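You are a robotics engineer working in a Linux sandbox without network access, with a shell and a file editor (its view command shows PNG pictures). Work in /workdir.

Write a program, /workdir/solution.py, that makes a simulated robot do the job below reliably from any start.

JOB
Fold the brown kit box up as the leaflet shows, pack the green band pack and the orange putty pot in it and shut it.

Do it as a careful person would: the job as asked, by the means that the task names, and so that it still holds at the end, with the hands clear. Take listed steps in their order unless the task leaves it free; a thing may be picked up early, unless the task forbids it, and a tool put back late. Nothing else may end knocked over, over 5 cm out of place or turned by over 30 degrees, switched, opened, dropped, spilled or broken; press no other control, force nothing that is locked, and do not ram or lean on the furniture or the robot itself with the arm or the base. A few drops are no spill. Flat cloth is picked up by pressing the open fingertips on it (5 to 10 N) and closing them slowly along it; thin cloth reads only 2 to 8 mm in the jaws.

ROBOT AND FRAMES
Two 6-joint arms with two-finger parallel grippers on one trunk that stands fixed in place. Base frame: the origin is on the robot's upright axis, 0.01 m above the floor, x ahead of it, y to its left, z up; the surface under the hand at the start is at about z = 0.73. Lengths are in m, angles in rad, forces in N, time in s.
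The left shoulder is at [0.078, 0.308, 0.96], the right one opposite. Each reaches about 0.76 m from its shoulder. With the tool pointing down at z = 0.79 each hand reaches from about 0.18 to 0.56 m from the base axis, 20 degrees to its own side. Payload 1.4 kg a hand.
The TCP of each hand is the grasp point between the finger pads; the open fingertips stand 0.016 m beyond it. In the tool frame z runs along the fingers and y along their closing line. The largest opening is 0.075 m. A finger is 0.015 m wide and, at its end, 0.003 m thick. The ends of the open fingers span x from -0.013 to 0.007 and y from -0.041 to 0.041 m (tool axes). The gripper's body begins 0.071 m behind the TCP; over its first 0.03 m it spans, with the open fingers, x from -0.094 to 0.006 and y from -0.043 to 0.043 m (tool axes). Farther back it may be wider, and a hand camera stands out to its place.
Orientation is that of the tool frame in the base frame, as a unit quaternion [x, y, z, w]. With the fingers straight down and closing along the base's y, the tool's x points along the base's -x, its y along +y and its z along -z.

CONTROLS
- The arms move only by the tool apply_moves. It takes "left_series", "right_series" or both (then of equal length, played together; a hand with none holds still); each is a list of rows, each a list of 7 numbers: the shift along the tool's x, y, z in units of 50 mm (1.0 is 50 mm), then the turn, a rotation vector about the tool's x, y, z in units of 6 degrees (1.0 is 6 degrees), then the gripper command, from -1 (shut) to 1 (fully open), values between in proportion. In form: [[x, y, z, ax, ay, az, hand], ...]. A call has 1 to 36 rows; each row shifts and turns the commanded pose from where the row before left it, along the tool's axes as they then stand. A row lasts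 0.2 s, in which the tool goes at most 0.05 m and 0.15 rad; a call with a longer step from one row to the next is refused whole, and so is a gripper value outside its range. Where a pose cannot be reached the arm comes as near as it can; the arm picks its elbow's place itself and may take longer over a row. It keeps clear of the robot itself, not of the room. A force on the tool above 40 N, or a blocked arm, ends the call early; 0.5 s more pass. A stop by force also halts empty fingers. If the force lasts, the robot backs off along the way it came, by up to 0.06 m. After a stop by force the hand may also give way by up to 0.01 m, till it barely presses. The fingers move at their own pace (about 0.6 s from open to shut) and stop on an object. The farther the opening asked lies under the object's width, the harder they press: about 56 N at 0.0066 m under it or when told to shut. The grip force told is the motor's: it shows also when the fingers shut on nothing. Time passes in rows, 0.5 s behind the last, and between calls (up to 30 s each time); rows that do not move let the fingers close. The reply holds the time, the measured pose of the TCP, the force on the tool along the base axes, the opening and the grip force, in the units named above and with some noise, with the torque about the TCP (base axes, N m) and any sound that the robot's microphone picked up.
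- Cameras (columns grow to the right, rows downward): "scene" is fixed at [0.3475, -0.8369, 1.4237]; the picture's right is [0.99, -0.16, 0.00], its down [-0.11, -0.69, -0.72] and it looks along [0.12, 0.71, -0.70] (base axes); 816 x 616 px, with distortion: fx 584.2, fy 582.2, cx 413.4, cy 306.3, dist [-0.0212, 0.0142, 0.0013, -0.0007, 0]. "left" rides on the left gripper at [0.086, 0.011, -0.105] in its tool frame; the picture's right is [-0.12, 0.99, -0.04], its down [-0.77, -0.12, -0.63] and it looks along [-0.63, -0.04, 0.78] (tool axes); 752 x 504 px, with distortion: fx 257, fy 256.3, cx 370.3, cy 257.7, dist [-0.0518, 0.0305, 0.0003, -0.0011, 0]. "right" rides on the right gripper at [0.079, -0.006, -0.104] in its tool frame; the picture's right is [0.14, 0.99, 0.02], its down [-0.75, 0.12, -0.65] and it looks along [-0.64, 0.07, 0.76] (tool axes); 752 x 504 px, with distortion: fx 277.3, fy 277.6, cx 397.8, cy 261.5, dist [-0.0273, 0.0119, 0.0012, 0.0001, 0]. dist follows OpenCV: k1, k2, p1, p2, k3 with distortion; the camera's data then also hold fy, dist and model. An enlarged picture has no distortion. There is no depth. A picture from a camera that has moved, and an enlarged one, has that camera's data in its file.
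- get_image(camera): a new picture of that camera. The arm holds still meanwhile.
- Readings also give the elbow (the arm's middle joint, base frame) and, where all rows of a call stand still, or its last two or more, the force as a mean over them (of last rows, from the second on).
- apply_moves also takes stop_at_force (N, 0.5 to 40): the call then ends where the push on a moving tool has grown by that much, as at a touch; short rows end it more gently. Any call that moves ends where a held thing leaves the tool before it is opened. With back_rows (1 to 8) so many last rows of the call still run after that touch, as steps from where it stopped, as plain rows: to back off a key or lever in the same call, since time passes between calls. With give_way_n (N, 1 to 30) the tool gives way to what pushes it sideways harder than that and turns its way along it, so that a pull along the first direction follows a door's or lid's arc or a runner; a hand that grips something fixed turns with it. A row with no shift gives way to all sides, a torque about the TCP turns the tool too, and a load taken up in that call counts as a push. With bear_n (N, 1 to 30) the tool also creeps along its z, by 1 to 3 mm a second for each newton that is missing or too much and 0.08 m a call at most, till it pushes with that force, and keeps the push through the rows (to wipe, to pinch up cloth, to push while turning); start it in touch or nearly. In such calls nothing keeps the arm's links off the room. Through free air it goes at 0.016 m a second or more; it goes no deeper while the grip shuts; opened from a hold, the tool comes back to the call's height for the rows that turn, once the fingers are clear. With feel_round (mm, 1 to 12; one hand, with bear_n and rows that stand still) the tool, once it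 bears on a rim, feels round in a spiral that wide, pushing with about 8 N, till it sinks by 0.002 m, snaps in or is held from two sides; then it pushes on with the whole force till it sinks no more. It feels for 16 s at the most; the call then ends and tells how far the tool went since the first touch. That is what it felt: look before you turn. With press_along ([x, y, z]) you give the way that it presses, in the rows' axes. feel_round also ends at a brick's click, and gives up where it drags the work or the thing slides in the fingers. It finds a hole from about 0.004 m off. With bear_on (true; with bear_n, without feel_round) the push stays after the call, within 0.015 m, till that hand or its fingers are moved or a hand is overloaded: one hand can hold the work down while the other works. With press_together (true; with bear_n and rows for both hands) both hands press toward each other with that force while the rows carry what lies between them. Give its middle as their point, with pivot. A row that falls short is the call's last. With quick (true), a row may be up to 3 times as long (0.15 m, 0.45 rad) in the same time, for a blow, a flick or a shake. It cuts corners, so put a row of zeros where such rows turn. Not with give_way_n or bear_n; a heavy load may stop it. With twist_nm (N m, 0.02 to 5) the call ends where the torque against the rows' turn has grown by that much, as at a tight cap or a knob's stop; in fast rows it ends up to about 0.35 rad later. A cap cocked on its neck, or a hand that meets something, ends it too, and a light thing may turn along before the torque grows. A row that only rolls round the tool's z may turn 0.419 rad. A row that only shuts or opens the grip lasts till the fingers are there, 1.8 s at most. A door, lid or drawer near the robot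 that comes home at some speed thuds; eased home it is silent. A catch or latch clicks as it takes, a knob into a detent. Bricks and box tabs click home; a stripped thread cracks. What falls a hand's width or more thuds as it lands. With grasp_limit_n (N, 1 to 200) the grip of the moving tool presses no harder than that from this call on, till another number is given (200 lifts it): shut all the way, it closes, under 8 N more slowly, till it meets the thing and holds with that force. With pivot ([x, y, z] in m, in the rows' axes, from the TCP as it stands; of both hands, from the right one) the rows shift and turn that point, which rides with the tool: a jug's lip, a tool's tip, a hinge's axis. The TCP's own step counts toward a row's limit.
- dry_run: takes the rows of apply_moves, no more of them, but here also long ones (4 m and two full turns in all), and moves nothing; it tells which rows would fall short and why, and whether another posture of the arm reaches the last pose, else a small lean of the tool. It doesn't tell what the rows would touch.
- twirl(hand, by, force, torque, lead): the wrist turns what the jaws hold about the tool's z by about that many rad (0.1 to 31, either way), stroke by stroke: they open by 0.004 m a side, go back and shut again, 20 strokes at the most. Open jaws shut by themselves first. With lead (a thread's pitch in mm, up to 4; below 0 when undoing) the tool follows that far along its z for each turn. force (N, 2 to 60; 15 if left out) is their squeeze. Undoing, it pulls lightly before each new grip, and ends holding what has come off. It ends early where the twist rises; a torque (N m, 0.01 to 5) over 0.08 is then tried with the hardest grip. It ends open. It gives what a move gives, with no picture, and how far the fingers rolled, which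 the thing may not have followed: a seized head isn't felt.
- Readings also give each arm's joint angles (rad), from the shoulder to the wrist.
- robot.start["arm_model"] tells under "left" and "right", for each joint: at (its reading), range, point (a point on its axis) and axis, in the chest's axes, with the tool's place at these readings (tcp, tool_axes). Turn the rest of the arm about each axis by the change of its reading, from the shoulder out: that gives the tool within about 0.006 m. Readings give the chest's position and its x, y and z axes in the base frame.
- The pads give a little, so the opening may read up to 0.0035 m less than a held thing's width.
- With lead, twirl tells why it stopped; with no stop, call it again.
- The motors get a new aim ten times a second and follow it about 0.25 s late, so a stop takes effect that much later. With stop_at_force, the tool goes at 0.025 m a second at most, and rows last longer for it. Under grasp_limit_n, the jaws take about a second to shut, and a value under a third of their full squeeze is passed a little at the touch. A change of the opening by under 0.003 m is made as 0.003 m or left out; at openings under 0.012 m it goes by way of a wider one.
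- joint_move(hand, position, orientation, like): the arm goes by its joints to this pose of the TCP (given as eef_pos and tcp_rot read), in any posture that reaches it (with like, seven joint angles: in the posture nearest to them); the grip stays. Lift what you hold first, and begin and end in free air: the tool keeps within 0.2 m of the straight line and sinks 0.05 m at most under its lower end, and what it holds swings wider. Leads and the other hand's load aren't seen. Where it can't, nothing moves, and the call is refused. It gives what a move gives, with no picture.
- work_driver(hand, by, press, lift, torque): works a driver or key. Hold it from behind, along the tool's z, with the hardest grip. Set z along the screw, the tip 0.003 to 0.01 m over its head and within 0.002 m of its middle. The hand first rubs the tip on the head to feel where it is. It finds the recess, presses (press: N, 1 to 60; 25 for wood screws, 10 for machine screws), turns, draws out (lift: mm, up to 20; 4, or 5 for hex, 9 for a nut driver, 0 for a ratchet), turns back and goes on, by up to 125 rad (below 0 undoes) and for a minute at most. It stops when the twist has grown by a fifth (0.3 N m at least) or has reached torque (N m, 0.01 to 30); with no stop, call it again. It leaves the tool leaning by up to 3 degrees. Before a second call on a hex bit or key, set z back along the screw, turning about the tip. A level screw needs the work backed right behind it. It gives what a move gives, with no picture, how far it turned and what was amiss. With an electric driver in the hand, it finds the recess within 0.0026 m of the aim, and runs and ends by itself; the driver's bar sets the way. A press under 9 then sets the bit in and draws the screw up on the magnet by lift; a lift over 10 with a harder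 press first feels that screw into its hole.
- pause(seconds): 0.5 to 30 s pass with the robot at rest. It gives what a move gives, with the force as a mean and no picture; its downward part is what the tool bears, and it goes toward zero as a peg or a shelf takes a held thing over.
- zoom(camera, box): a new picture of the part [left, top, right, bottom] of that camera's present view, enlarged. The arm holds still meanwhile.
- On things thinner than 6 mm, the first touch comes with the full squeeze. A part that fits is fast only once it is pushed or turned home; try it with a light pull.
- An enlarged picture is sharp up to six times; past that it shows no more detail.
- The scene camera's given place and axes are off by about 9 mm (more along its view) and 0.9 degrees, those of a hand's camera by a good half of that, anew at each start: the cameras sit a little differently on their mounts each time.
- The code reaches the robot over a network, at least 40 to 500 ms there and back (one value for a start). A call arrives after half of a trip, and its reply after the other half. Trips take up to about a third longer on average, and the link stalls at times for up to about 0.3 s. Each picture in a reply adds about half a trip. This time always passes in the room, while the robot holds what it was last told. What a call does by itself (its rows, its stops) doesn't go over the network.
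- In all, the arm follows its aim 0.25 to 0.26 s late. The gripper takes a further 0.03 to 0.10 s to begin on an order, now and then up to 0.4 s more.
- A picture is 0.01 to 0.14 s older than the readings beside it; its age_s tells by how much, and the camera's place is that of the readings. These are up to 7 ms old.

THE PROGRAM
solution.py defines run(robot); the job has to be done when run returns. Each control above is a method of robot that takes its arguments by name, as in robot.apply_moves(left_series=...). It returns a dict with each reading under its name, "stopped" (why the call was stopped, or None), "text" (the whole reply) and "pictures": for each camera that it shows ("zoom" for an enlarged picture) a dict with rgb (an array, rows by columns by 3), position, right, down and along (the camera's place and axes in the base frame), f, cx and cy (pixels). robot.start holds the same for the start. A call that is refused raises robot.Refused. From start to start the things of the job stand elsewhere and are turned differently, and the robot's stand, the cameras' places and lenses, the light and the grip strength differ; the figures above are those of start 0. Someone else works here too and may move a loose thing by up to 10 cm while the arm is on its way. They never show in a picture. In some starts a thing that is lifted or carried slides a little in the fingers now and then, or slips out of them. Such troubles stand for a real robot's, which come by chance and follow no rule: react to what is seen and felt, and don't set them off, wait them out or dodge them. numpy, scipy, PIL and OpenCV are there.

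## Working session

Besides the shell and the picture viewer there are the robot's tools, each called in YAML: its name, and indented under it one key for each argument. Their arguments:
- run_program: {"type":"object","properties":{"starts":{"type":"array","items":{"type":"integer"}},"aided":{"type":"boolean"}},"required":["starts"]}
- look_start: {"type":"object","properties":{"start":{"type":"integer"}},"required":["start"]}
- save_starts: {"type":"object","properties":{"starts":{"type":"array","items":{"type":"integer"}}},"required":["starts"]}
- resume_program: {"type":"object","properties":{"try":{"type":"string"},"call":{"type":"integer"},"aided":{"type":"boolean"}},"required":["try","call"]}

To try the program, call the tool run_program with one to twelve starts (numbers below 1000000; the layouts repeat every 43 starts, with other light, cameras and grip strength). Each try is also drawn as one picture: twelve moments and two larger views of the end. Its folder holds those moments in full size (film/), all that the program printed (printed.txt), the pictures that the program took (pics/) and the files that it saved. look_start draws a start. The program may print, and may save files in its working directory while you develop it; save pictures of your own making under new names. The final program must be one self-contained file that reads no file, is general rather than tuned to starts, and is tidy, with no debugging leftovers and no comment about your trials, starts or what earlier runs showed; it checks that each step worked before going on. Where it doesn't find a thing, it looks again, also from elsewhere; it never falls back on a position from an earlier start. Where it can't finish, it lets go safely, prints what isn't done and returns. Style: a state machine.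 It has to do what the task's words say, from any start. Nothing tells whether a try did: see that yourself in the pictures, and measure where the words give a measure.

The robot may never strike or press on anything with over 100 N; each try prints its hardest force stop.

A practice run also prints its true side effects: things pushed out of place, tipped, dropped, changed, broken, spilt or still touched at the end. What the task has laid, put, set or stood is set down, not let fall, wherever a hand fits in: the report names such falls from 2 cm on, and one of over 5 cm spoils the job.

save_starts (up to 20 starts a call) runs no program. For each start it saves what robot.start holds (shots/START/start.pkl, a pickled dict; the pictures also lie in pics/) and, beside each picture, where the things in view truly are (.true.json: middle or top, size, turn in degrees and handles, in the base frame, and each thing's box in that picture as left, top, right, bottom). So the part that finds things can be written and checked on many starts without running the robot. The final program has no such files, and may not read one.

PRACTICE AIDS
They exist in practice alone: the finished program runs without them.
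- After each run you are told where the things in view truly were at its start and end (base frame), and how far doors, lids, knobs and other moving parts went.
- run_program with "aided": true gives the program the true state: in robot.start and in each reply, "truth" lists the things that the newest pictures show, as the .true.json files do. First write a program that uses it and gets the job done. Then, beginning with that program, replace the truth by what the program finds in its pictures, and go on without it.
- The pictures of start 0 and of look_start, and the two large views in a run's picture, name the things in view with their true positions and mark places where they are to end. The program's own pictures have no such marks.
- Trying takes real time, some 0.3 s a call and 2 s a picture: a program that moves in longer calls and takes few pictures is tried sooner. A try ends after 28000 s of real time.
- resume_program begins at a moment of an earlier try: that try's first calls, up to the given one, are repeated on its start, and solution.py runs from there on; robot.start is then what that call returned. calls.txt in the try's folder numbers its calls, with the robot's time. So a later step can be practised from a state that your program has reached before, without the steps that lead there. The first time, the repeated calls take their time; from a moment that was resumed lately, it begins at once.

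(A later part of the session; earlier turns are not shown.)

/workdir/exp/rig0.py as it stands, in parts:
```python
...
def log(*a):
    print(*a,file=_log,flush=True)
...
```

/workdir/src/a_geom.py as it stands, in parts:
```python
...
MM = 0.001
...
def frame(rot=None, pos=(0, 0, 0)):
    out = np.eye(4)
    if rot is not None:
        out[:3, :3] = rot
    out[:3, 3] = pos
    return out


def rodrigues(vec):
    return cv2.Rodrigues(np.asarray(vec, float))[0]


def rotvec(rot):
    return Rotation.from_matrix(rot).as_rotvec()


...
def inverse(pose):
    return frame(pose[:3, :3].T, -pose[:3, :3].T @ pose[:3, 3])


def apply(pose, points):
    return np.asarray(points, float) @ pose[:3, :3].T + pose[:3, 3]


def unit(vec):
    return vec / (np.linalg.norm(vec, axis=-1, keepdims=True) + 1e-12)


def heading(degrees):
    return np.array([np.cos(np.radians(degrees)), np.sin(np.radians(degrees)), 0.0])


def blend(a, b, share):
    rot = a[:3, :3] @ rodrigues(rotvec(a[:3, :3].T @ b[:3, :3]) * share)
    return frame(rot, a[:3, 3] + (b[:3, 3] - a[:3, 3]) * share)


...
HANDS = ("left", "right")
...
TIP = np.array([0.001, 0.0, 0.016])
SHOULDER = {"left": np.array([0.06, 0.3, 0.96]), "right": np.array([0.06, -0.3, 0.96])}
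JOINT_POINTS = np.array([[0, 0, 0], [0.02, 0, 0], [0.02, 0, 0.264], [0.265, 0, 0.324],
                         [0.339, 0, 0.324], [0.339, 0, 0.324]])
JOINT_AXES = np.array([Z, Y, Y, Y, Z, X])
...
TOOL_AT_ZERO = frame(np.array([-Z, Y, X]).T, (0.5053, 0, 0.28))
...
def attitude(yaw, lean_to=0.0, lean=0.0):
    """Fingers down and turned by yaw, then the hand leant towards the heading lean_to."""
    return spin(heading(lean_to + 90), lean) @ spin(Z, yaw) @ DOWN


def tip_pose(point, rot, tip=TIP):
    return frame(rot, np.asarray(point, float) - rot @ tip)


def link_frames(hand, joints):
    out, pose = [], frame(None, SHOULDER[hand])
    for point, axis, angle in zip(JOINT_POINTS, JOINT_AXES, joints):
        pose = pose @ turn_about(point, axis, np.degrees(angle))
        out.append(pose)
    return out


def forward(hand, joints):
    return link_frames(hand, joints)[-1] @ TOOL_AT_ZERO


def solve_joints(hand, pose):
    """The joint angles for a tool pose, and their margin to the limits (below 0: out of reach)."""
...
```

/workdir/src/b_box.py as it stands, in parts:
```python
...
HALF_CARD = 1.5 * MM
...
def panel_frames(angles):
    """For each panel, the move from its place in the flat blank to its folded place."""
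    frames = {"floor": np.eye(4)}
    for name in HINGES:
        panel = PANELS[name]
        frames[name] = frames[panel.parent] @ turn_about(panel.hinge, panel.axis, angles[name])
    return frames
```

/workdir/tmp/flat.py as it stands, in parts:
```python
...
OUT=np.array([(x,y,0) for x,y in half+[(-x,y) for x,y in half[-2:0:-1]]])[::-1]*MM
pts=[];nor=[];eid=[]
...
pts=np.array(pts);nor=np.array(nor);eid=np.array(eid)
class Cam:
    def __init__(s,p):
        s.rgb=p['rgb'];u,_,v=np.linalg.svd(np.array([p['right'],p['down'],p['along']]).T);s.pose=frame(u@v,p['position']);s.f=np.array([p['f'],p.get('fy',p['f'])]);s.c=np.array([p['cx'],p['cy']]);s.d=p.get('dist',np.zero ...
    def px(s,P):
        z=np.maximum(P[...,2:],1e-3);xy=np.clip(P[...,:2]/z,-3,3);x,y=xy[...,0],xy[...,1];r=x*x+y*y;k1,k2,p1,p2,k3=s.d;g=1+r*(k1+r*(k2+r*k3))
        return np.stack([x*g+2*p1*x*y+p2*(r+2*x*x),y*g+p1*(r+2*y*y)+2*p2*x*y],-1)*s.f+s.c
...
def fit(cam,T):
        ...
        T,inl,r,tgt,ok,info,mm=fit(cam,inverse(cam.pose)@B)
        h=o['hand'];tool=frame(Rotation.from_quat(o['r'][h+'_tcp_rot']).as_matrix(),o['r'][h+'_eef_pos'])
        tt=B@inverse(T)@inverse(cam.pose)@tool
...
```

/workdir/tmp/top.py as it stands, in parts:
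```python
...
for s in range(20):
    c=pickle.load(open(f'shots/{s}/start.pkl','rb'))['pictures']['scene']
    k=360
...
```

```bash
cd /workdir; cat >> src/a_geom.py <<'EOF'


def block(xs, ys, zs):
    return np.array([(x, y, z) for x in xs for y in ys for z in zs], float)


def hand_parts(gap):
    """Convex pieces of a hand in its tool frame: the fingers first, then its body and camera."""
    levels = [(16, -4, 3), (-9, -27, 7.5), (-33, -50, 17), (-54, -92, 22), (-63, -92, 22)]
    parts = []
    for sign in (-1, 1):
        rings = [block((back, 7), (0, sign * thick), (z,)) * MM + sign * gap / 2 * Y
                 for z, back, thick in levels]
        parts += [np.vstack(pair) for pair in zip(rings, rings[1:])]
    parts.append(block((-94, 7), (-45, 45), (-63, -88)) * MM)
    parts.append(np.array([heading(a) * 30 + (-44, 0, z)
                           for a in range(0, 360, 45) for z in (-88, -195)]) * MM)
    parts.append(block((-20, 80), (-12, 12), (-112, -126)) * MM)
    parts.append(np.array([(x, y, z) for y in (-22, 22) for x, z in
                           ((70, -116), (91, -95), (112, -116), (91, -137))]) * MM)
    return parts


LINK_PARTS = [(1, block((-15, 55), (-35, 35), (-30, 300)) * MM),
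              (2, block((-15, 90), (-45, 45), (230, 355)) * MM),
              (2, block((60, 295), (-30, 30), (295, 353)) * MM),
              (3, block((237, 345), (-35, 35), (296, 375)) * MM),
              (3, block((309, 369), (-30, 30), (355, 415)) * MM)]
LINK_MASSES = [(1, 1.5, (0.02, 0, 0.13)), (2, 1.0, (0.14, 0, 0.32)), (3, 0.47, (0.32, 0, 0.38)),
               (4, 0.4, (0.34, 0, 0.33)), (5, 0.6, (0.42, 0, 0.32))]


def weight_torques(hand, joints):
    links = link_frames(hand, joints)
    points = np.array([apply(link, p) for link, p in zip(links, JOINT_POINTS)])
    axes = np.array([link[:3, :3] @ a for link, a in zip(links, JOINT_AXES)])
    torques = np.zeros(6)
    for index, mass, centre in LINK_MASSES:
        lever = apply(links[index], centre) - points
        moment = 9.8 * mass * (lever[:, 0] * axes[:, 1] - lever[:, 1] * axes[:, 0])
        torques[:index + 1] += moment[:index + 1]
    return torques
EOF
cat > src/c_belief.py <<'EOF'


# ----------------------------------------------------------------------------
# What the robot believes: errors of arms and cameras, the box's place and its folds
# ----------------------------------------------------------------------------

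def twist(values):
    return frame(rodrigues(values[3:]), values[:3])


def twist_columns(rot, point):
    """Base-frame twists of unit shifts along, and turns about, the axes rot through point."""
    out = np.zeros((6, 6))
    out[:3, :3] = out[3:, 3:] = rot
    out[:3, 3:] = np.cross(point, rot.T).T
    return out


class Belief:
    """One Gaussian over all that is not read exactly."""

    def __init__(self, start):
        links = np.tile([0.001] * 3 + [0.005] * 3, (6, 1))
        links[:, 3:] += JOINT_AXES * np.array([0.012, 0.035, 0.04, 0.04, 0.02, 0.05])[:, None]
        links[0, :3] = 0.002
        spreads = {"box": [0.1, 0.1, 0.015, 0.001, 0.001, 1.0],
                   "angles": [0.3] * len(HINGES),
                   "scene": [0.006, 0.006, 0.015, 0.012, 0.012, 0.012]}
        self.mount = {}
        for hand in HANDS:
            spreads[hand + " links"] = links.ravel()
            spreads[hand + " sag"] = [1e-5, 0.002, 0.004, 0.008, 0.008, 1e-5]
            spreads[hand] = [0.004, 0.004, 0.009, 0.008, 0.008, 0.008]
            model = start["arm_model"][hand]
            tool = frame(nearest_rotation(model["tool_axes"]), start[hand + "_eef_pos"])
            self.mount[hand] = inverse(tool) @ View(hand, start["pictures"][hand]).read
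        self.part, at = {}, 0
        for name, values in spreads.items():
            self.part[name] = np.arange(at, at + len(values))
            at += len(values)
        self.mean = np.zeros(at)
        self.cov = np.diag(np.concatenate(list(spreads.values())) ** 2)

    def values(self, name):
        return self.mean[self.part[name]]

    @property
    def box(self):
        x, y, z, roll, pitch, yaw = self.values("box")
        return frame(rodrigues([roll, pitch, 0]) @ rodrigues(yaw * Z), (x, y, z))

    @property
    def yaw(self):
        return np.degrees(self.values("box")[5])

    @property
    def angles(self):
        return dict(zip(HINGES, self.values("angles")))

    def index(self, hinge):
        return self.part["angles"][HINGES.index(hinge)]

    def doubt(self, hinge):
        return np.sqrt(self.cov[self.index(hinge), self.index(hinge)])

    def forget(self, index, value, spread):
        self.mean[index] = value
        self.cov[index, :] = self.cov[:, index] = 0
        self.cov[index, index] = spread ** 2

    def expect(self, hinge, degrees, spread):
        self.forget(self.index(hinge), degrees, spread)

    def expect_box(self, x, y, yaw, spread, turn):
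        self.forget(0, x, spread)
        self.forget(1, y, spread)
        self.forget(5, np.radians(yaw), np.radians(turn))

    def loosen_box(self, spread, turn):
        self.expect_box(*self.box[:2, 3], self.yaw, spread, turn)

    def links(self, hand, read):
        """The true link frames when the tool is read at this pose."""
        joints = solve_joints(hand, read)[0]
        joints = joints + self.values(hand + " sag") * weight_torques(hand, joints)
        errors = self.values(hand + " links").reshape(6, 6)
        out, pose = [], frame(None, SHOULDER[hand])
        for point, axis, angle, error in zip(JOINT_POINTS, JOINT_AXES, joints, errors):
            rot = rodrigues(error[3:]) @ rodrigues(axis * angle)
            pose = pose @ frame(rot, point + error[:3] - rot @ point)
            out.append(pose)
        return out

    def true_pose(self, hand, read):
        solved = forward(hand, solve_joints(hand, read)[0])
        return self.links(hand, read)[-1] @ TOOL_AT_ZERO @ inverse(solved) @ read

    def read_pose(self, hand, true):
        """The reading at which the tool truly has this pose."""
        read = true
        for _ in range(3):
            read = read @ inverse(self.true_pose(hand, read)) @ true
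        return read

    def tool_slopes(self, hand, read):
        """The tool's base-frame twist per unit of each unknown."""
        slopes = np.zeros((6, len(self.mean)))
        columns = [twist_columns(link[:3, :3], apply(link, point))
                   for link, point in zip(self.links(hand, read), JOINT_POINTS)]
        slopes[:, self.part[hand + " links"]] = np.hstack(columns)
        about_axes = np.array([c[:, 3:] @ a for c, a in zip(columns, JOINT_AXES)]).T
        torques = weight_torques(hand, solve_joints(hand, read)[0])
        slopes[:, self.part[hand + " sag"]] = about_axes * torques
        return slopes

    def camera(self, view):
        """A view's true camera pose, and its base-frame twist per unit of each unknown."""
        if view.name == "scene":
            pose, slopes = view.read, np.zeros((6, len(self.mean)))
        else:
            read = view.read @ inverse(self.mount[view.name])
            pose = self.true_pose(view.name, read) @ self.mount[view.name]
            slopes = self.tool_slopes(view.name, read)
        pose = pose @ twist(self.values(view.name))
        slopes[:, self.part[view.name]] = twist_columns(pose[:3, :3], pose[:3, 3])
        return pose, slopes

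    def measure(self, slopes, misses, noise):
        slopes = np.atleast_2d(slopes)
        spread = slopes @ self.cov @ slopes.T + np.eye(len(slopes)) * noise ** 2
        gain = self.cov @ slopes.T @ np.linalg.inv(spread)
        self.mean = self.mean + gain @ np.atleast_1d(misses)
        self.cov = self.cov - gain @ spread @ gain.T


# ----------------------------------------------------------------------------
# Pictures
# ----------------------------------------------------------------------------

def nearest_rotation(axes):
    left, _, right = np.linalg.svd(np.array(axes, float).T)
    return left @ right


class View:
    """A picture with its camera's data."""

    def __init__(self, name, picture):
        self.name = name
        self.rgb = np.asarray(picture["rgb"])
        self.size = np.array(self.rgb.shape[1::-1])
        self.read = frame(nearest_rotation([picture[k] for k in ("right", "down", "along")]),
                          picture["position"])
        self.focal = np.array([picture["f"], picture.get("fy", picture["f"])])
        self.centre = np.array([picture["cx"], picture["cy"]])
        self.dist = np.array(picture.get("dist", np.zeros(5)), float)
        self.smooth = cv2.GaussianBlur(self.rgb.astype(np.float32), (0, 0), 0.8) + 8
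        self.hidden = np.zeros(self.rgb.shape[:2], np.uint8)

    def pixels(self, points):
        """Pixels of points given in the camera's frame."""
        xy = np.clip(points[..., :2] / np.maximum(points[..., 2:], 1e-3), -50, 50)
        x, y = xy[..., 0], xy[..., 1]
        r2 = np.minimum(x * x + y * y, 4.0)
        k1, k2, p1, p2, k3 = self.dist
        gain = 1 + r2 * (k1 + r2 * (k2 + r2 * k3))
        bent = np.stack([x * gain + 2 * p1 * x * y + p2 * (r2 + 2 * x * x),
                         y * gain + p1 * (r2 + 2 * y * y) + 2 * p2 * x * y], -1)
        return bent * self.focal + self.centre

    def inside(self, pixels, border=3):
        return ((pixels > border) & (pixels < self.size - 1 - border)).all(-1)

    def hide(self, parts):
        """Marks the pixels covered by convex parts, given in the camera's frame."""
        for part in parts:
            shares = np.linspace(0, 1, 5)[:, None, None, None]
            points = (part[:, None] * shares + part[None] * (1 - shares)).reshape(-1, 3)
            points = points[points[:, 2] > 0.02]
            if len(points) > 3:
                hull = cv2.convexHull(self.pixels(points).astype(np.int32))
                cv2.fillConvexPoly(self.hidden, hull, 1)
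        self.hidden = cv2.dilate(self.hidden, np.ones((9, 9), np.uint8))


def sample(image, pixels):
    flat = np.clip(pixels.reshape(-1, pixels.shape[-2], 2), -9, 9999).astype(np.float32)
    values = cv2.remap(image, flat, None, cv2.INTER_LINEAR, borderMode=cv2.BORDER_REPLICATE)
    return values.reshape(pixels.shape[:-1] + image.shape[2:])


def find_fingertips(belief, hand, views):
    """Corrects a hand camera's mount by where it sees its own open fingertips."""
    view = views[0]
    grey = np.median([v.smooth[..., :2].mean(2) / np.percentile(v.smooth[..., :2], 70)
                      for v in views], 0).astype(np.float32)
    corners = np.array([[6.3, -39, 15.4], [6.3, 39, 15.4]]) * MM

    def project(points, change=np.zeros(6)):
        mount = belief.mount[hand] @ twist(belief.values(hand) + change)
        return view.pixels(apply(inverse(mount), points))

    found = []
    for corner in corners:
        at = project(corner)
        up = unit(at - project(corner - 0.01 * Z + np.sign(corner[1]) * 0.001 * Y))
        across = np.array([-up[1], up[0]])
        steps = np.arange(-45, 45, 0.25)
        patch = sample(grey, at - steps[:, None, None] * up + steps[None, :, None] * across)
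        limit = (np.percentile(patch[-100:], 8) + np.percentile(patch[:100], 30)) / 2
        labels = cv2.connectedComponents((patch < limit).astype(np.uint8))[1]
        counts = np.bincount(labels[-20:].ravel())[1:]
        if not counts.any():
            return False
        rows, columns = np.nonzero(labels == 1 + counts.argmax())
        top = rows.min()
        if top == 0:
            return False
        found.append(at - steps[top] * up + steps[columns[rows < top + 8]].mean() * across)
    prior = belief.mean.copy(), belief.cov.copy()
    for _ in range(3):
        slopes = np.zeros((4, len(belief.mean)))
        slopes[:, belief.part[hand]] = np.array(
            [(project(corners, d * 1e-5) - project(corners)).ravel() * 1e5 for d in np.eye(6)]).T
        misses = (np.array(found) - project(corners)).ravel() + slopes @ (belief.mean - prior[0])
        belief.mean, belief.cov = prior
        belief.measure(slopes, misses, 0.5)
    return True
EOF
cat > src/d_fit.py <<'EOF'


# ----------------------------------------------------------------------------
# Fitting the folded box to pictures
# ----------------------------------------------------------------------------

def edge_samples():
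    """Points along the panels' edges: panel, place, outward normal, and which hinge it is."""
    rows = []
    for number, (name, panel) in enumerate(PANELS.items()):
        for a, b in zip(panel.outline, np.roll(panel.outline, -1, 0)):
            count = int(np.linalg.norm(b - a) / (4 * MM))
            normal = np.cross(unit(b - a), Z)
            if count < 3 or (name != "floor" and normal @ panel.outward < -0.999):
                continue
            hinges = [i for i, child in enumerate(PANELS.values())
                      if child.parent == name and normal @ child.outward > 0.999]
            for share in (np.arange(count) + 0.5) / count:
                point = a + (b - a) * share
                if name == "inner" and normal[1] > 0.9 and 33 * MM < abs(point[0]) < 66 * MM:
                    point = point + 3 * MM * Y
                rows.append((number, point, normal, hinges[0] if hinges else 0))
    for x in np.r_[-65:-33:2.5, 35:67:2.5]:
        rows.append((0, np.array([x, 74.3, 0]) * MM, Y, -1))
    return [np.array(column) for column in zip(*rows)]


EDGE_PANEL, EDGE_POINT, EDGE_NORMAL, EDGE_HINGE = edge_samples()


def carried_by():
    """Which hinges (columns) move which panel (rows)."""
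    table = np.zeros((len(PANELS), len(HINGES)))
    for row, name in enumerate(PANELS):
        while name != "floor":
            table[row, HINGES.index(name)] = 1
            name = PANELS[name].parent
    return table


CARRIED = carried_by()


def card_depths(frames, rays, margin):
    """For each panel and ray from the camera: at which multiple of the ray it is hit, or inf."""
    depths = np.full((len(frames), len(rays)), np.inf)
    for number, (pose, panel) in enumerate(zip(frames, PANELS.values())):
        eye, local = inverse(pose)[:3, 3], rays @ pose[:3, :3]
        normals = np.cross(unit(np.roll(panel.outline, -1, 0) - panel.outline), Z)
        limits = np.r_[(normals * panel.outline).sum(1) + margin, HALF_CARD, HALF_CARD]
        normals = np.vstack([normals, Z, -Z])
        rate = local @ normals.T + 1e-12
        reach = (limits - normals @ eye) / rate
        enter = np.where(rate < 0, reach, 0).max(1)
        hit = enter < np.where(rate > 0, reach, np.inf).min(1)
        depths[number, hit] = enter[hit]
    return depths


class Sketch:
    """The edges of the box that a view should show."""

    def __init__(self, view, box_in_camera, angles):
        self.frames = np.array([box_in_camera @ f for f in panel_frames(angles).values()])
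        rot = self.frames[EDGE_PANEL, :3, :3]
        points = np.einsum("nij,nj->ni", rot, EDGE_POINT) + self.frames[EDGE_PANEL, :3, 3]
        outward, face = np.einsum("nij,nj->ni", rot, EDGE_NORMAL), rot[:, :, 2]
        along = np.cross(face, outward)
        side = unit(np.cross(along, points))
        side *= np.sign((side * outward).sum(1) + 1e-12)[:, None]
        cut, slot = EDGE_HINGE == 0, EDGE_HINGE < 0
        lift = (side * face).sum(1)
        offset = np.where(cut[:, None], face * np.sign(lift)[:, None], side) * HALF_CARD
        scale = view.focal[0] / np.maximum(points[:, 2], 0.01)
        own = np.arange(len(PANELS))[:, None]
        own = (own == EDGE_PANEL) | ((own == EDGE_HINGE) & (EDGE_HINGE > 0))
        covered = np.where(own, np.inf, card_depths(self.frames, points, MM)).min(0)
        covered = (1 - covered) * np.linalg.norm(points, axis=1) > 3 * MM
        beyond = points + offset + side * (3 / scale + MM)[:, None]
        free = np.isinf(card_depths(self.frames, beyond, 0).min(0))
        free &= np.isinf(card_depths(self.frames, beyond + side * 3 * MM, 0).min(0))
        towards = -face * np.sign((face * points).sum(1))[:, None] * HALF_CARD
        child = self.frames[np.maximum(EDGE_HINGE, 0), :3, 2]
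        corner = (face + child) / np.maximum(1 + (face * child).sum(1), 0.7)[:, None]
        inner = (face * points).sum(1) < 0
        both = inner == ((child * points).sum(1) < 0)
        crease = np.where(inner[:, None], corner, -unit(corner)) * HALF_CARD
        offset = np.where(((EDGE_HINGE > 0) & both)[:, None], crease, offset)
        offset = np.where(slot[:, None], towards, offset)
        points = points + offset
        pixels = view.pixels(points)
        tangent = view.pixels(points + along * MM) - pixels
        normal = unit(tangent[:, ::-1] * [1, -1])
        normal *= np.sign(((view.pixels(points + side * MM) - pixels) * normal).sum(1))[:, None]
        other = np.where(slot[:, None], points + outward * 2.2 * MM, points - 2 * offset)
        width = np.abs(((view.pixels(other) - pixels) * normal).sum(1))
        bend = np.abs(np.r_[0, list(angles.values())])[np.maximum(EDGE_HINGE, 0)]
        keep = ~covered & (points[:, 2] > 0.03) & view.inside(pixels, 5)
        keep &= (np.abs(points[:, :2]).max(1) < 1.7 * points[:, 2]) & (cut | slot | (bend > 30))
        keep &= sample(view.hidden, pixels) == 0
        self.points, self.pixels, self.normal = points[keep], pixels[keep], normal[keep]
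        self.panel, self.free, self.slot = EDGE_PANEL[keep], (free & ~slot)[keep], slot[keep]
        self.crease = (EDGE_HINGE > 0)[keep]
        self.width = np.where(slot | (cut & ((outward * points).sum(1) < 0)), width, 0)[keep]
        self.scale = scale[keep]
        self.weight = np.minimum(np.linalg.norm(tangent, axis=1)[keep], 1.0)


def edge_strength(view, sketch, reach):
    """How much the picture looks like each sketched edge, at steps of a pixel across it."""
    steps = np.arange(-reach, reach + 1)[None, :, None]

    def colour(shift):
        shift = np.reshape(shift, (-1, 1, 1))
        return sample(view.smooth, sketch.pixels[:, None] + sketch.normal[:, None] * (steps + shift))

    def warmth(rgb):
        return np.log(rgb[..., 0] / rgb[..., 2])

    within, beyond = colour(-3 - sketch.width), colour(3)
    before, after = colour(-1), colour(1)
    step = warmth(within) - warmth(beyond)
    rise = (after - before)[..., 2] / beyond[..., 2]
    return np.maximum(rise, 0) * (step > 0.15) * (beyond[..., 2] > 1.1 * within[..., 2]) * sketch.free[:, None] * 3


def fit_box(belief, views, rounds=8):
    """Updates the belief from pictures; gives the share of sketched outline that was found."""
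    size = len(belief.mean)
    play = np.tile([0.0004] * 3 + [0.003] * 3, len(views))
    prior = np.r_[belief.mean, np.zeros(len(play))]
    cov = np.zeros((len(prior),) * 2)
    cov[:size, :size], cov[size:, size:] = belief.cov, np.diag(play ** 2)
    scales = np.sqrt(np.diag(cov))
    stiffness = np.linalg.inv(cov / np.outer(scales, scales)) / np.outer(scales, scales)
    state = prior.copy()
    for turn in range(rounds):
        parts, shares = [], []
        for number, view in enumerate(views):
            own = size + 6 * number + np.arange(6)
            camera, camera_slopes = belief.camera(view)
            camera = camera @ twist(state[own])
            sketch = Sketch(view, inverse(camera) @ belief.box, belief.angles)
            if len(sketch.points) < 10:
                shares.append((0, 0))
                continue
            pull = np.stack([((view.pixels(sketch.points + d * 1e-5) - sketch.pixels)
                              * sketch.normal).sum(1) * 1e5 for d in np.eye(3)], 1) @ camera[:3, :3].T
            wrench = np.c_[pull, np.cross(apply(camera, sketch.points), pull)]
            slopes = np.zeros((len(pull), len(state)))
            slopes[:, :size] = -wrench @ camera_slopes
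            slopes[:, own] = -wrench @ twist_columns(camera[:3, :3], camera[:3, 3])
            slopes[:, belief.part["box"]] = wrench @ twist_columns(np.eye(3), belief.box[:3, 3])
            hinges = np.array([twist_columns(f[:3, :3], apply(f, PANELS[n].hinge))[:, 3:] @ PANELS[n].axis
                               for n, f in zip(HINGES, camera @ sketch.frames[1:])]).T
            slopes[:, belief.part["angles"]] = np.radians(wrench @ hinges) * CARRIED[sketch.panel]
            spread = np.sqrt(((slopes @ cov) * slopes).sum(1))
            spread = np.minimum(spread, 20) * 0.55 ** turn + 0.4 + 0.3 * MM * sketch.scale
            reach = int(min(2.5 * spread.max(), 50)) + 2
            strength = edge_strength(view, sketch, reach)
            steps = np.arange(-reach, reach + 1)
            liked = strength * np.exp(-0.5 * (steps / (2 * spread[:, None] + 1)) ** 2)
            peak = (strength[:, 1:-1] >= strength[:, :-2]) & (strength[:, 1:-1] >= strength[:, 2:])
            best, rows = (liked[:, 1:-1] * peak).argmax(1) + 1, np.arange(len(pull))
            low, top, high = (strength[rows, best + k] for k in (-1, 0, 1))
            miss = steps[best] + np.clip((low - high) / np.minimum(2 * (low - 2 * top + high), -1e-6), -1, 1)
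            noise = 1.0 + 0.9 * MM * sketch.scale
            trust = np.clip((top - 0.1) / 0.3, 0, 1) * sketch.weight / noise ** 2
            parts.append((slopes, miss, trust, spread))
            met = (top > 0.15) & (np.abs(miss) < 1 + MM * sketch.scale)
            shares.append(((met * sketch.weight)[sketch.free].sum(), sketch.weight[sketch.free].sum()))
            view.debug = sketch, miss, top, met
        if not parts:
            return shares
        slopes, miss, trust, spread = (np.concatenate(p) for p in zip(*parts))
        change = np.zeros(len(state))
        for slack in (3, 2, 1.4):
            weight = trust / (1 + ((miss - slopes @ change) / (slack * spread)) ** 2) ** 2
            normal = stiffness + slopes.T @ (slopes * weight[:, None])
            change = np.linalg.solve(normal, slopes.T @ (weight * miss) + stiffness @ (prior - state))
        state = state + change
        belief.mean = state[:size].copy()
    posterior = np.linalg.inv(normal * np.outer(scales, scales)) * np.outer(scales, scales)
    belief.cov = (posterior + posterior.T)[:size, :size] / 2
    return shares
EOF
cat > dev.py <<'EOF'
import glob,pickle,sys,json,time,os
for f in sorted(glob.glob('/workdir/src/[a-z]_*.py')): exec(compile(open(f).read(),f,'exec'))
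np.set_printoptions(precision=2,suppress=True,linewidth=200)
def dbg(view,scale=1):
    im=view.rgb[...,::-1].copy();sk,miss,top,met=view.debug
    for p,f,m in zip(sk.pixels,sk.free,met):
        cv2.circle(im,tuple(int(round(x*16)) for x in p),20,((0,255,0) if f else (255,255,0)) if m else ((0,0,255) if f else (255,0,255)),-1,cv2.LINE_AA,4)
    return im
def tile(ims,cols=3,w=600,out='/workdir/tmp/m.png'):
    h=max(int(i.shape[0]*w/i.shape[1]) for i in ims);rows=(len(ims)+cols-1)//cols;M=np.zeros((rows*h,cols*w,3),'u1')
    for k,i in enumerate(ims):
        i=cv2.resize(i,(w,int(i.shape[0]*w/i.shape[1])),interpolation=cv2.INTER_AREA);M[k//cols*h:k//cols*h+i.shape[0],k%cols*w:k%cols*w+w]=i
    cv2.imwrite(out,M)
EOF
cat > tmp/t1.py <<'EOF'
exec(open('/workdir/dev.py').read())
ims=[]
for s in [0,7,11]:
    st=pickle.load(open(f'shots/{s}/start.pkl','rb'));b=Belief(st)
    O=[pickle.load(open(f,'rb')) for f in sorted(glob.glob(f'runs/005_start{s}/look*.pkl'))]
    t=[t for t in O[0]['truth'] if t['name']=='brown kit box'][0]
    b.expect_box(*t['centre'][:2],(t['yaw'])%360-180,.01,2);b.mean[2]=.74
    for h in HANDS:
        print(find_fingertips(b,h,[View(h,o['pic']) for o in O if o['hand']==h and o['r'][h+'_finger_gap']>.07][:3]),b.values(h)*1000)
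    t0=time.time();v=View('scene',st['pictures']['scene']);print(fit_box(b,[v]),time.time()-t0);ims.append(dbg(v))
    E=[]
    for i,o in enumerate(O):
        h=o['hand'];v=View(h,o['pic']);M=b.mount[h]@twist(b.values(h));v.hide([apply(inverse(M),p) for p in hand_parts(o['r'][h+'_finger_gap'])[:-2]])
        rd=v.read@inverse(b.mount[h]);p0=apply(inverse(b.box)@b.true_pose(h,rd),TIP)
        sh=fit_box(b,[v]);p1=apply(inverse(b.box)@b.true_pose(h,rd),TIP)
        E.append(f'{np.linalg.norm(p1-p0)*1000:.1f}/{sh[0][0]/sh[0][1]:.2f}')
        if i in(0,31): ims.append(dbg(v))
    print(' '.join(E));print(b.values('box')*1000,b.yaw,t['centre'],t['yaw'],b.values('left')*1000,b.values('right')*1000,b.values('angles'))
tile(ims,3,520)
EOF
python3 tmp/t1.py
```

```text
True [-3.05 -2.15 -6.48  1.57 -2.57  7.04]
True [ 2.24  2.86  9.88 -1.91  0.48  4.57]
[(np.float64(192.20438095992955), np.float64(212.43895696514062))] 0.1430964469909668
4.5/0.96 2.3/0.99 6.1/0.59 2.1/0.60 4.7/0.98 0.8/0.99 0.2/0.98 2.0/0.84 0.6/0.96 0.7/0.98 0.0/0.95 1.6/0.85 0.9/0.89 0.8/0.91 3.3/0.97 1.1/0.91 1.0/0.96 0.8/0.85 0.7/0.95 0.4/0.95 0.3/0.95 0.5/0.81 0.4/0.57 0.6/0.46 1.3/0.97 0.2/0.65 0.2/0.68 0.1/0.65 2.0/0.46 0.5/0.51 15.0/1.00 11.6/0.99 2.3/1.00 1.9/1.00 1.8/0.91 0.5/0.89 0.5/0.91 0.8/0.95 2.1/1.00 0.8/1.00 0.8/1.00 2.5/0.87 0.9/0.99 0.5/0.97 0.1/0.93 0.2/0.77 0.2/0.96 2.2/0.99 0.9/1.00 0.5/1.00 0.2/0.85 1.3/1.00 0.1/0.95 0.6/0.88 0.5/0.98 0.8/1.00 0.5/0.89 0.3/0.90 0.4/0.61 0.6/0.74
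[ 368.99 -177.66  740.87    0.31    1.32  184.43] 10.567087007247476 [0.387, -0.178, 0.732] -168.0 [-2.76 -2.44 -5.59 -0.82 -5.38  9.78] [ 0.95  2.33 10.37 -5.79  9.09  6.73] [ 0.12 -0.04 -0.06 -0.22  0.05  0.38 -0.03  0.03  0.16 -0.12 -0.19  0.02  0.06 -0.25]
True [-2.06  2.1  -6.7  -0.89 -1.36  3.3 ]
True [ 1.02  4.9   6.11 -2.75  0.6   0.11]
[(np.float64(147.14692946200643), np.float64(252.03064363302514))] 0.1320638656616211
7.8/0.90 7.6/0.99 1.9/0.90 3.1/1.00 1.5/0.87 0.4/0.85 0.2/0.86 3.3/0.97 0.6/0.98 1.5/0.94 1.0/0.87 0.8/0.85 0.4/0.63 0.3/0.43 2.9/0.91 1.0/0.93 1.0/0.79 0.2/0.83 1.2/0.92 0.7/0.94 0.5/0.91 0.2/0.97 0.6/0.68 0.2/0.94 0.4/0.62 0.8/0.99 0.7/1.00 0.6/0.99 0.6/0.74 0.5/0.93 9.2/0.91 1.7/0.91 4.3/0.98 1.2/0.80 2.7/0.95 0.5/0.99 0.2/0.96 1.5/1.00 3.5/0.86 2.3/0.73 0.9/0.69 1.2/1.00 0.5/1.00 0.1/0.99 0.4/0.60 0.1/0.93 0.5/0.99 1.0/0.89 0.6/0.96 0.4/0.98 0.3/1.00 0.8/0.88 0.5/0.97 0.3/0.94 0.8/0.92 0.9/0.90 0.6/0.98 0.3/0.99 0.7/1.00 0.8/0.99
[ 292.92 -147.4   735.81    1.02    3.44  -74.65] -4.276980306228065 [0.295, -0.149, 0.733] 176.0 [-2.75  5.15 -4.44 18.38  4.38  1.72] [ -0.05   3.64   6.43 -11.68   7.17   2.57] [ 0.28 -0.07 -0.12 -0.21  0.1   0.15  0.4   0.1   0.05  0.07 -0.49 -0.16 -0.02 -0.44]
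True [  0.06  -1.57 -16.2    1.7    0.05   8.88]
True [ 0.85 -2.35 -8.51  1.55  0.46 -1.11]
[(np.float64(185.21431535370664), np.float64(211.38350992288474))] 0.12279772758483887Traceback (most recent call last):
  File "/workdir/tmp/t1.py", line 16, in <module>
    E.append(f'{np.linalg.norm(p1-p0)*1000:.1f}/{sh[0][0]/sh[0][1]:.2f}')
                                                 ~~~~~~~~^~~~~~~~~
ZeroDivisionError: division by zero
```

View /workdir/tmp/m.png

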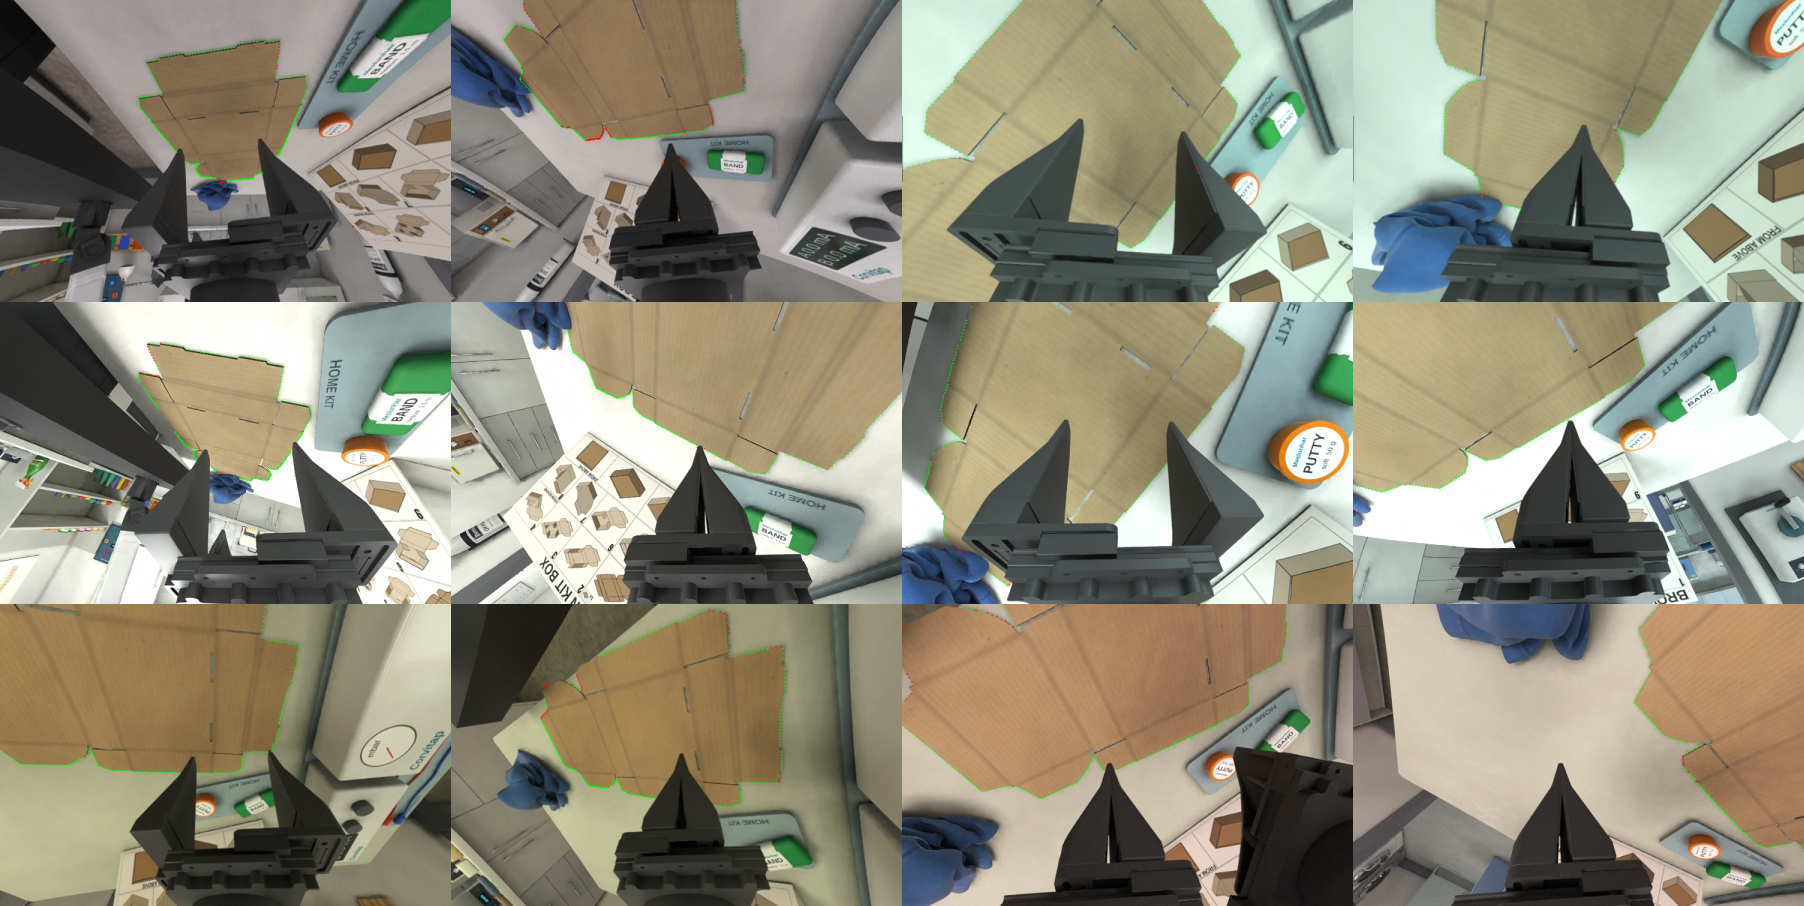

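```bash
cd /workdir; cat > tmp/t2.py <<'EOF'
__name__='x'
exec(open('/workdir/tmp/flat.py').read())
res=pickle.load(open('tmp/cal.pkl','rb'))
NE=len(OUT);G=np.zeros((NE+3+36,)*2);g=np.zeros(NE+3+36);k=0
for d,L in res.items():
  for h in HANDS:
    for o in L:
        if o['h']!=h or o['n']<120 or o['n']<.75*o['nok']: continue
        cam=Cam(pickle.load(open(o['f'],'rb'))['pic']);T,inl,r,tgt,ok,info,mm=fit(cam,o['T'])
        c=inverse(T)[:3,3];P=pts.copy();vis=((c-pts)*nor).sum(1)>0;P[:,2]=np.where(vis,-1,1)*HALF_CARD
        Pc=apply(T,P);uv=cam.px(Pc);t=cam.px(apply(T,P+np.cross(Z,nor)*1e-4))-uv;n=unit(np.c_[t[:,1],-t[:,0]]);n*=np.sign(((cam.px(apply(T,P+nor*1e-4))-uv)*n).sum(1))[:,None]
        r=((tgt-uv)*n).sum(1)
        J=np.stack([((cam.px(Pc+d*1e-5)-uv)*n).sum(1)*1e5 for d in [X,Y,Z]+[np.cross(a,Pc) for a in (X,Y,Z)]],1)
        A=np.zeros((len(r),len(g)));A[np.arange(len(r)),eid]=((cam.px(apply(T,P+nor*1e-3))-uv)*n).sum(1)
        dz=((cam.px(apply(T,P+Z*1e-3))-uv)*n).sum(1);A[:,NE]=1;A[:,NE+1]=dz*vis;A[:,NE+2]=dz*np.maximum(-pts[:,1]-.135,0)/.2
        e=(uv-cam.c);r2=((e/cam.f)**2).sum(1)
        A[:,NE+3+k*6:NE+9+k*6]=np.c_[(e*n).sum(1)*.01,e[:,1]*n[:,1]*.01,n,(e*n).sum(1)*r2*.01,(e*n).sum(1)*r2**2*.01]
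        m=ok&(abs(r)<1.5);J,A,r=J[m],A[m],r[m];A=A-J@np.linalg.lstsq(J,A)[0]
        G+=A.T@A;g+=A.T@r
    k+=1
x=np.linalg.solve(G+np.diag([3]*NE+[.1]*39),g)
print([(tuple((OUT[e,:2]*1000).round().astype(int).tolist()),round(float(x[e]),1)) for e in np.unique(eid)]);print(x[NE:NE+3]);print(x[NE+3:].reshape(6,6))
EOF
python3 tmp/t2.py
```

```text
[((-34, 193), 0.5), ((-66, 190), 0.6), ((-84, 190), 0.5), ((-95, 137), -0.4), ((-131, 137), -0.1), ((-142, 117), 0.1), ((-143, 78), 0.4), ((-142, -78), 0.2), ((-142, -117), 0.6), ((-131, -137), 0.9), ((-93, -141), -0.5), ((-104, -148), -0.4), ((-116, -161), -0.7), ((-125, -175), -0.9), ((-132, -190), -0.9), ((-132, -264), -0.7), ((-83, -289), -1.2), ((-71, -333), -0.6), ((0, -333), -0.6), ((71, -333), -1.3), ((89, -281), -0.6), ((132, -264), -1.1), ((132, -190), -1.0), ((125, -175), -0.7), ((116, -161), -0.3), ((104, -148), -0.6), ((95, -137), 1.1), ((131, -137), 0.9), ((142, -117), 0.2), ((143, -78), 0.3), ((142, 78), 0.2), ((142, 117), 0.1), ((131, 137), -0.4), ((88, 141), 0.6), ((84, 190), 0.6), ((64, 193), 0.6), ((33, 190), 0.6), ((0, 190), 0.5)]
[0.15 0.16 0.92]
[[-0.4  -0.31 -0.59 -0.37 -0.24 -0.04]
 [-0.26  0.02 -0.59 -0.95  0.03 -0.02]
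 [-0.01 -0.05  0.2   0.43 -0.18  0.02]
 [-0.23  0.05  0.31  0.58 -0.28  0.12]
 [ 0.52 -0.31 -0.11  1.16 -0.62  0.14]
 [-0.35  0.29 -0.3  -0.34  0.64 -0.21]]
```

```bash
cd /workdir; df -h . | tail -1; cat > src/f_rig.py <<'EOF'


# ----------------------------------------------------------------------------
# Moving and looking
# ----------------------------------------------------------------------------

OPEN, SHUT = 0.075, 0.0


class Trouble(Exception):
    """A step did not work."""


class Rig:
    """Drives the robot in true base-frame poses, and keeps the belief up to date."""

    def __init__(self, robot):
        self.robot = robot
        self.reply = robot.start
        self.belief = Belief(robot.start)
        self.scene = View("scene", robot.start["pictures"]["scene"])
        self.command = {hand: self.read(hand) for hand in HANDS}
        self.opening = {hand: self.gap(hand) for hand in HANDS}
        self.heard = ""

    def call(self, control, **arguments):
        reply = getattr(self.robot, control)(**arguments)
        if "left_eef_pos" in reply:
            self.reply = reply
            self.heard += reply["text"].lower()
        return reply

    def read(self, hand):
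        return frame(Rotation.from_quat(self.reply[hand + "_tcp_rot"]).as_matrix(),
                     self.reply[hand + "_eef_pos"])

    def gap(self, hand):
        return self.reply[hand + "_finger_gap"]

    def pose(self, hand):
        return self.belief.true_pose(hand, self.read(hand))

    def aim(self, hand):
        return self.belief.true_pose(hand, self.command[hand])

    def lag(self, hand):
        """How far the fingertips are from where they are told to be."""
        return apply(self.read(hand), TIP) - apply(self.command[hand], TIP)

    def stations(self, hand, path, step):
        """Cuts a path of poses and openings into the read pose and opening of each row."""
        pose, opening, out = self.command[hand], self.opening[hand], []
        for goal in path:
            if np.isscalar(goal):
                opening = goal
                out.append((pose, opening))
                continue
            goal = self.belief.read_pose(hand, goal)
            way = inverse(pose) @ goal
            turn = np.linalg.norm(rotvec(way[:3, :3])) / min(0.145, 12 * step)
            count = int(max(np.linalg.norm(way[:3, 3]) / step, turn)) + 1
            out += [(blend(pose, goal, (i + 1) / count), opening) for i in range(count)]
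            pose = goal
        return out

    def move(self, paths, step=0.045, **options):
        """Runs the hands along their paths together."""
        stations = {hand: self.stations(hand, path, step) for hand, path in paths.items() if path}
        length = max(map(len, stations.values()))
        for first in range(0, length, 36):
            series = {}
            for hand, own in stations.items():
                series[hand + "_series"] = rows = []
                for row in range(first, min(first + 36, length)):
                    pose, opening = own[min(row, len(own) - 1)]
                    way = inverse(self.command[hand]) @ pose
                    rows.append([float(v) for v in (*(way[:3, 3] / 0.05),
                                                    *(np.degrees(rotvec(way[:3, :3])) / 6),
                                                    np.clip(2 * opening / OPEN - 1, -1, 1))])
                    self.command[hand], self.opening[hand] = pose, opening
            reply = self.call("apply_moves", **series, **options)
            if reply["stopped"] or "out of reach" in reply["text"]:
                self.command.update({hand: self.read(hand) for hand in stations})
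                raise Trouble("a move was cut short")

    def picture(self, name):
        """A hand camera's picture, or the scene camera's enlarged round the box; arms masked."""
        if name == "scene":
            frames = panel_frames(self.belief.angles)
            corners = np.vstack([apply(frames[n], panel.outline) for n, panel in PANELS.items()])
            camera = self.belief.camera(self.scene)[0]
            pixels = self.scene.pixels(apply(inverse(camera) @ self.belief.box, corners))
            low = np.clip(pixels.min(0) - 35, 0, self.scene.size - 60)
            high = np.clip(pixels.max(0) + 35, 60, self.scene.size)
            reply = self.call("zoom", camera=name, box=[int(v) for v in (*low, *high)])
            view = View(name, reply["pictures"]["zoom"])
        else:
            view = View(name, self.call("get_image", camera=name)["pictures"][name])
        self.mask_robot(view)
        return view

    def mask_robot(self, view):
        parts = [block(*PLATFORM)]
        for hand in HANDS:
            links, own = self.belief.links(hand, self.read(hand)), hand_parts(self.gap(hand))
            parts += [apply(self.pose(hand), p) for p in (own[:-2] if hand == view.name else own)]
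            parts += [apply(links[index], p) for index, p in LINK_PARTS]
        to_camera = inverse(self.belief.camera(view)[0])
        view.hide([apply(to_camera, part) for part in parts])

    def look(self, *names):
        views = [self.picture(name) for name in names]
        return fit_box(self.belief, views)
EOF
cat >> src/a_geom.py <<'EOF'


PLATFORM = ((-0.1, 0.185), (-0.46, 0.46), (0.845, 0.895))
EOF
cat > exp/harness.py <<'EOF'


import pickle, os, time, traceback, copy, base64
np.set_printoptions(precision=1,suppress=True,linewidth=200)
_log=open('log.txt','w');_N=[0];_T={}
def log(*a): print(f'#{_N[0]}',*a,file=_log,flush=True)
_NAMES={'right side':'near','left side':'far','back wall':'back','front wall':'front','wall top':'rim','inner wall':'inner','lid':'lid','lid flap':'flap','right lid wing':'near wing','left lid wing':'far wing','right back ear':'near back ear','left back ear':'far back ear','right front ear':'near front ear','left front ear':'far front ear','brown kit box':'B'}
def _short(n): return ''.join(w[0] for w in n.split()) if ' ' in n else n
def _truth(r):
    T={}
    for t in r.get('truth') or []:
        n=t['name'].replace('brown kit box ','');T[_NAMES.get(n,n)]=t
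    return T
_call=Rig.call
def call(self,control,**a):
    r=_call(self,control,**a);_N[0]+=1
    if control in('get_image','zoom'): _T.update(_truth(r))
    elif control!='dry_run':
        ex=[l for l in r['text'].split('\n') if not l.startswith(('left_','right_','time_s','chest','left joints','right joints'))]
        if ex or r['stopped']: log('TEXT',r['stopped'],ex)
    return r
Rig.call=call
def where(self,*hands):
    Bi=inverse(self.belief.box)
    for h in hands: log(f't{self.reply["time_s"]}',h,'tip',apply(Bi@self.pose(h),TIP)*1000,'lag',Bi[:3,:3]@self.lag(h)*1000,'F',Bi[:3,:3]@self.reply[h+'_ft_force'],'gap',round(self.gap(h)*1000,1))
Rig.where=where
def _vget(self):
    d={k:v for k,v in self.__dict__.items() if k not in('smooth','debug','rgb','hidden')}
    d['jpg']=cv2.imencode('.jpg',self.rgb,[cv2.IMWRITE_JPEG_QUALITY,96,cv2.IMWRITE_JPEG_SAMPLING_FACTOR,cv2.IMWRITE_JPEG_SAMPLING_FACTOR_444])[1];d['hid']=cv2.imencode('.png',self.hidden)[1];return d
def _vset(d):
    v=View.__new__(View);d=dict(d);v.rgb=cv2.imdecode(d.pop('jpg'),1);v.hidden=cv2.imdecode(d.pop('hid'),0);v.__dict__.update(d);v.smooth=cv2.GaussianBlur(v.rgb.astype(np.float32),(0,0),0.8)+8;return v
_fit=fit_box
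def fit_box(belief,views,*a,**k):
    pickle.dump(dict(belief=copy.deepcopy(belief.__dict__),views=[_vget(v) for v in views],truth=dict(_T),a=a,k=k),open(f'fit{_N[0]:03d}.pkl','wb'))
    out=_fit(belief,views,*a,**k);A=belief.angles
    s=' '.join(f"{_short(n)}={A[n]:.0f}"+(f"~{belief.doubt(n):.0f}" if belief.doubt(n)>2 else '')+(f"/{_T[n]['now']:.0f}" if n in _T else '') for n in HINGES if abs(A[n])>1.5 or abs(_T.get(n,{}).get('now',0))>1.5)
    b=_T.get('B')
    log('fit',' '.join(f'{v.name[0]}{m:.0f}/{t:.0f}' for v,(m,t) in zip(views,out)),'box',(belief.box[:3,3]*1000).round(0),f'{belief.yaw:.1f}',*(['d',((belief.box[:3,3]-b['centre'])*1000).round(0),round((belief.yaw-b['yaw'])%360-180),f"tilt{b['tilt']}" if b['tilt'] else ''] if b else []),s)
    _T.clear()
    return out
class _P(pickle.Pickler):
    def persistent_id(s,o):
        if o is _ROBOT[0]: return ('robot',)
        if isinstance(o,View): return ('view',_vget(o))
        if isinstance(o,type) and globals().get(o.__name__) is o and o.__module__==__name__: return ('cls',o.__name__)
class _U(pickle.Unpickler):
    def persistent_load(s,p): return _ROBOT[0] if p[0]=='robot' else _vset(p[1]) if p[0]=='view' else globals()[p[1]]
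_ROBOT=[None]
def save(obj,tag=''):
    with open(f'ck{_N[0]:03d}.pkl','wb') as f: _P(f).dump((obj,_N[0]))
    log('CHECKPOINT',tag)
def restore(robot,path):
    _ROBOT[0]=robot;obj,_N[0]=_U(open('/workdir/runs/'+path,'rb')).load();return obj
def peek(rig,*names):
    """a fit that starts from the true angles"""
    views=[rig.picture(n) for n in names or ['scene']]
    for n in HINGES:
        if n in _T and abs(_T[n]['now']-rig.belief.angles[n])>1: rig.belief.expect(n,_T[n]['now'],1)
    rig.belief.loosen_box(.004,1.5);fit_box(rig.belief,views)
def run(robot):
    _ROBOT[0]=robot
    try: main(robot)
    except Exception: log(traceback.format_exc())
EOF
cat > exp/e3.py <<'EOF'
def main(robot):
    g=Rig(robot);t=_truth(robot.start)['B'];b=g.belief
    log(os.getcwd(),os.path.exists('/workdir/runs/005_start0/log.txt'))
    b.expect_box(*t['centre'][:2],t['yaw']%360-180,.01,2);b.mean[2]=.74
    g.look('scene')
    V={h:[] for h in HANDS}
    for L,R in [((.36,.1,.92,-60,200,10),(.38,-.3,.9,60,0,5)),((.40,.06,.9,-110,160,15),(.42,-.22,.88,100,200,20)),((.42,.04,.89,-10,120,25),(.42,-.3,.86,-30,100,10))]:
        g.move({h:[tip_pose(p[:3],attitude(*p[3:])),OPEN,OPEN] for h,p in zip(HANDS,(L,R))})
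        for h in HANDS: V[h].append(g.picture(h))
    for h in HANDS:
        log(find_fingertips(b,h,V[h]),b.values(h)*1000)
        for v in V[h]: fit_box(b,[v])
    P=lambda x,y,z,R:b.box@tip_pose(np.array([x,y,z])*MM,R)
    RL=attitude(-140,80,30);RR=attitude(60,230,20)
    g.move({'left':[P(30,50,150,RL),SHUT,P(30,50,25,RL),SHUT],'right':[P(-140,-50,120,RR),SHUT,P(-155,-50,25,RR),SHUT]})
    g.look('left','right')
    for z in [5,0,-5,-10,-20]: g.move({'left':[P(30,50,z,RL)]},.005);g.where('left')
    peek(g,'left','scene')
    for z in [5,0,-3,-6]: g.move({'right':[P(-155,-50,z,RR)]},.005);g.where('right')
    peek(g,'right','scene');save(g)
    for x in [-147,-140,-133,-126]: g.move({'right':[P(x,-50,-5,RR)]},.003);g.where('right')
    peek(g,'right','scene')
    for a in [15,30,45,60,90]:
        g.move({'right':[P(-91.5-35*np.cos(np.radians(a)),-50,-3+40*np.sin(np.radians(a)),RR)]},.003);g.where('right')
        peek(g)
    g.move({'right':[P(-150,-50,50,RR)]},.01)
    peek(g);g.call('pause',seconds=10);peek(g,'scene','left','right');save(g)
EOF
cat > mk <<'EOF'
#!/bin/bash
cd /workdir; cat src/[a-z]_*.py exp/harness.py "$@" > solution.py; python3 -m py_compile solution.py
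EOF
./mk exp/e3.py
```

```text
/dev/vda        252G  1.8G   80G   3% /
```

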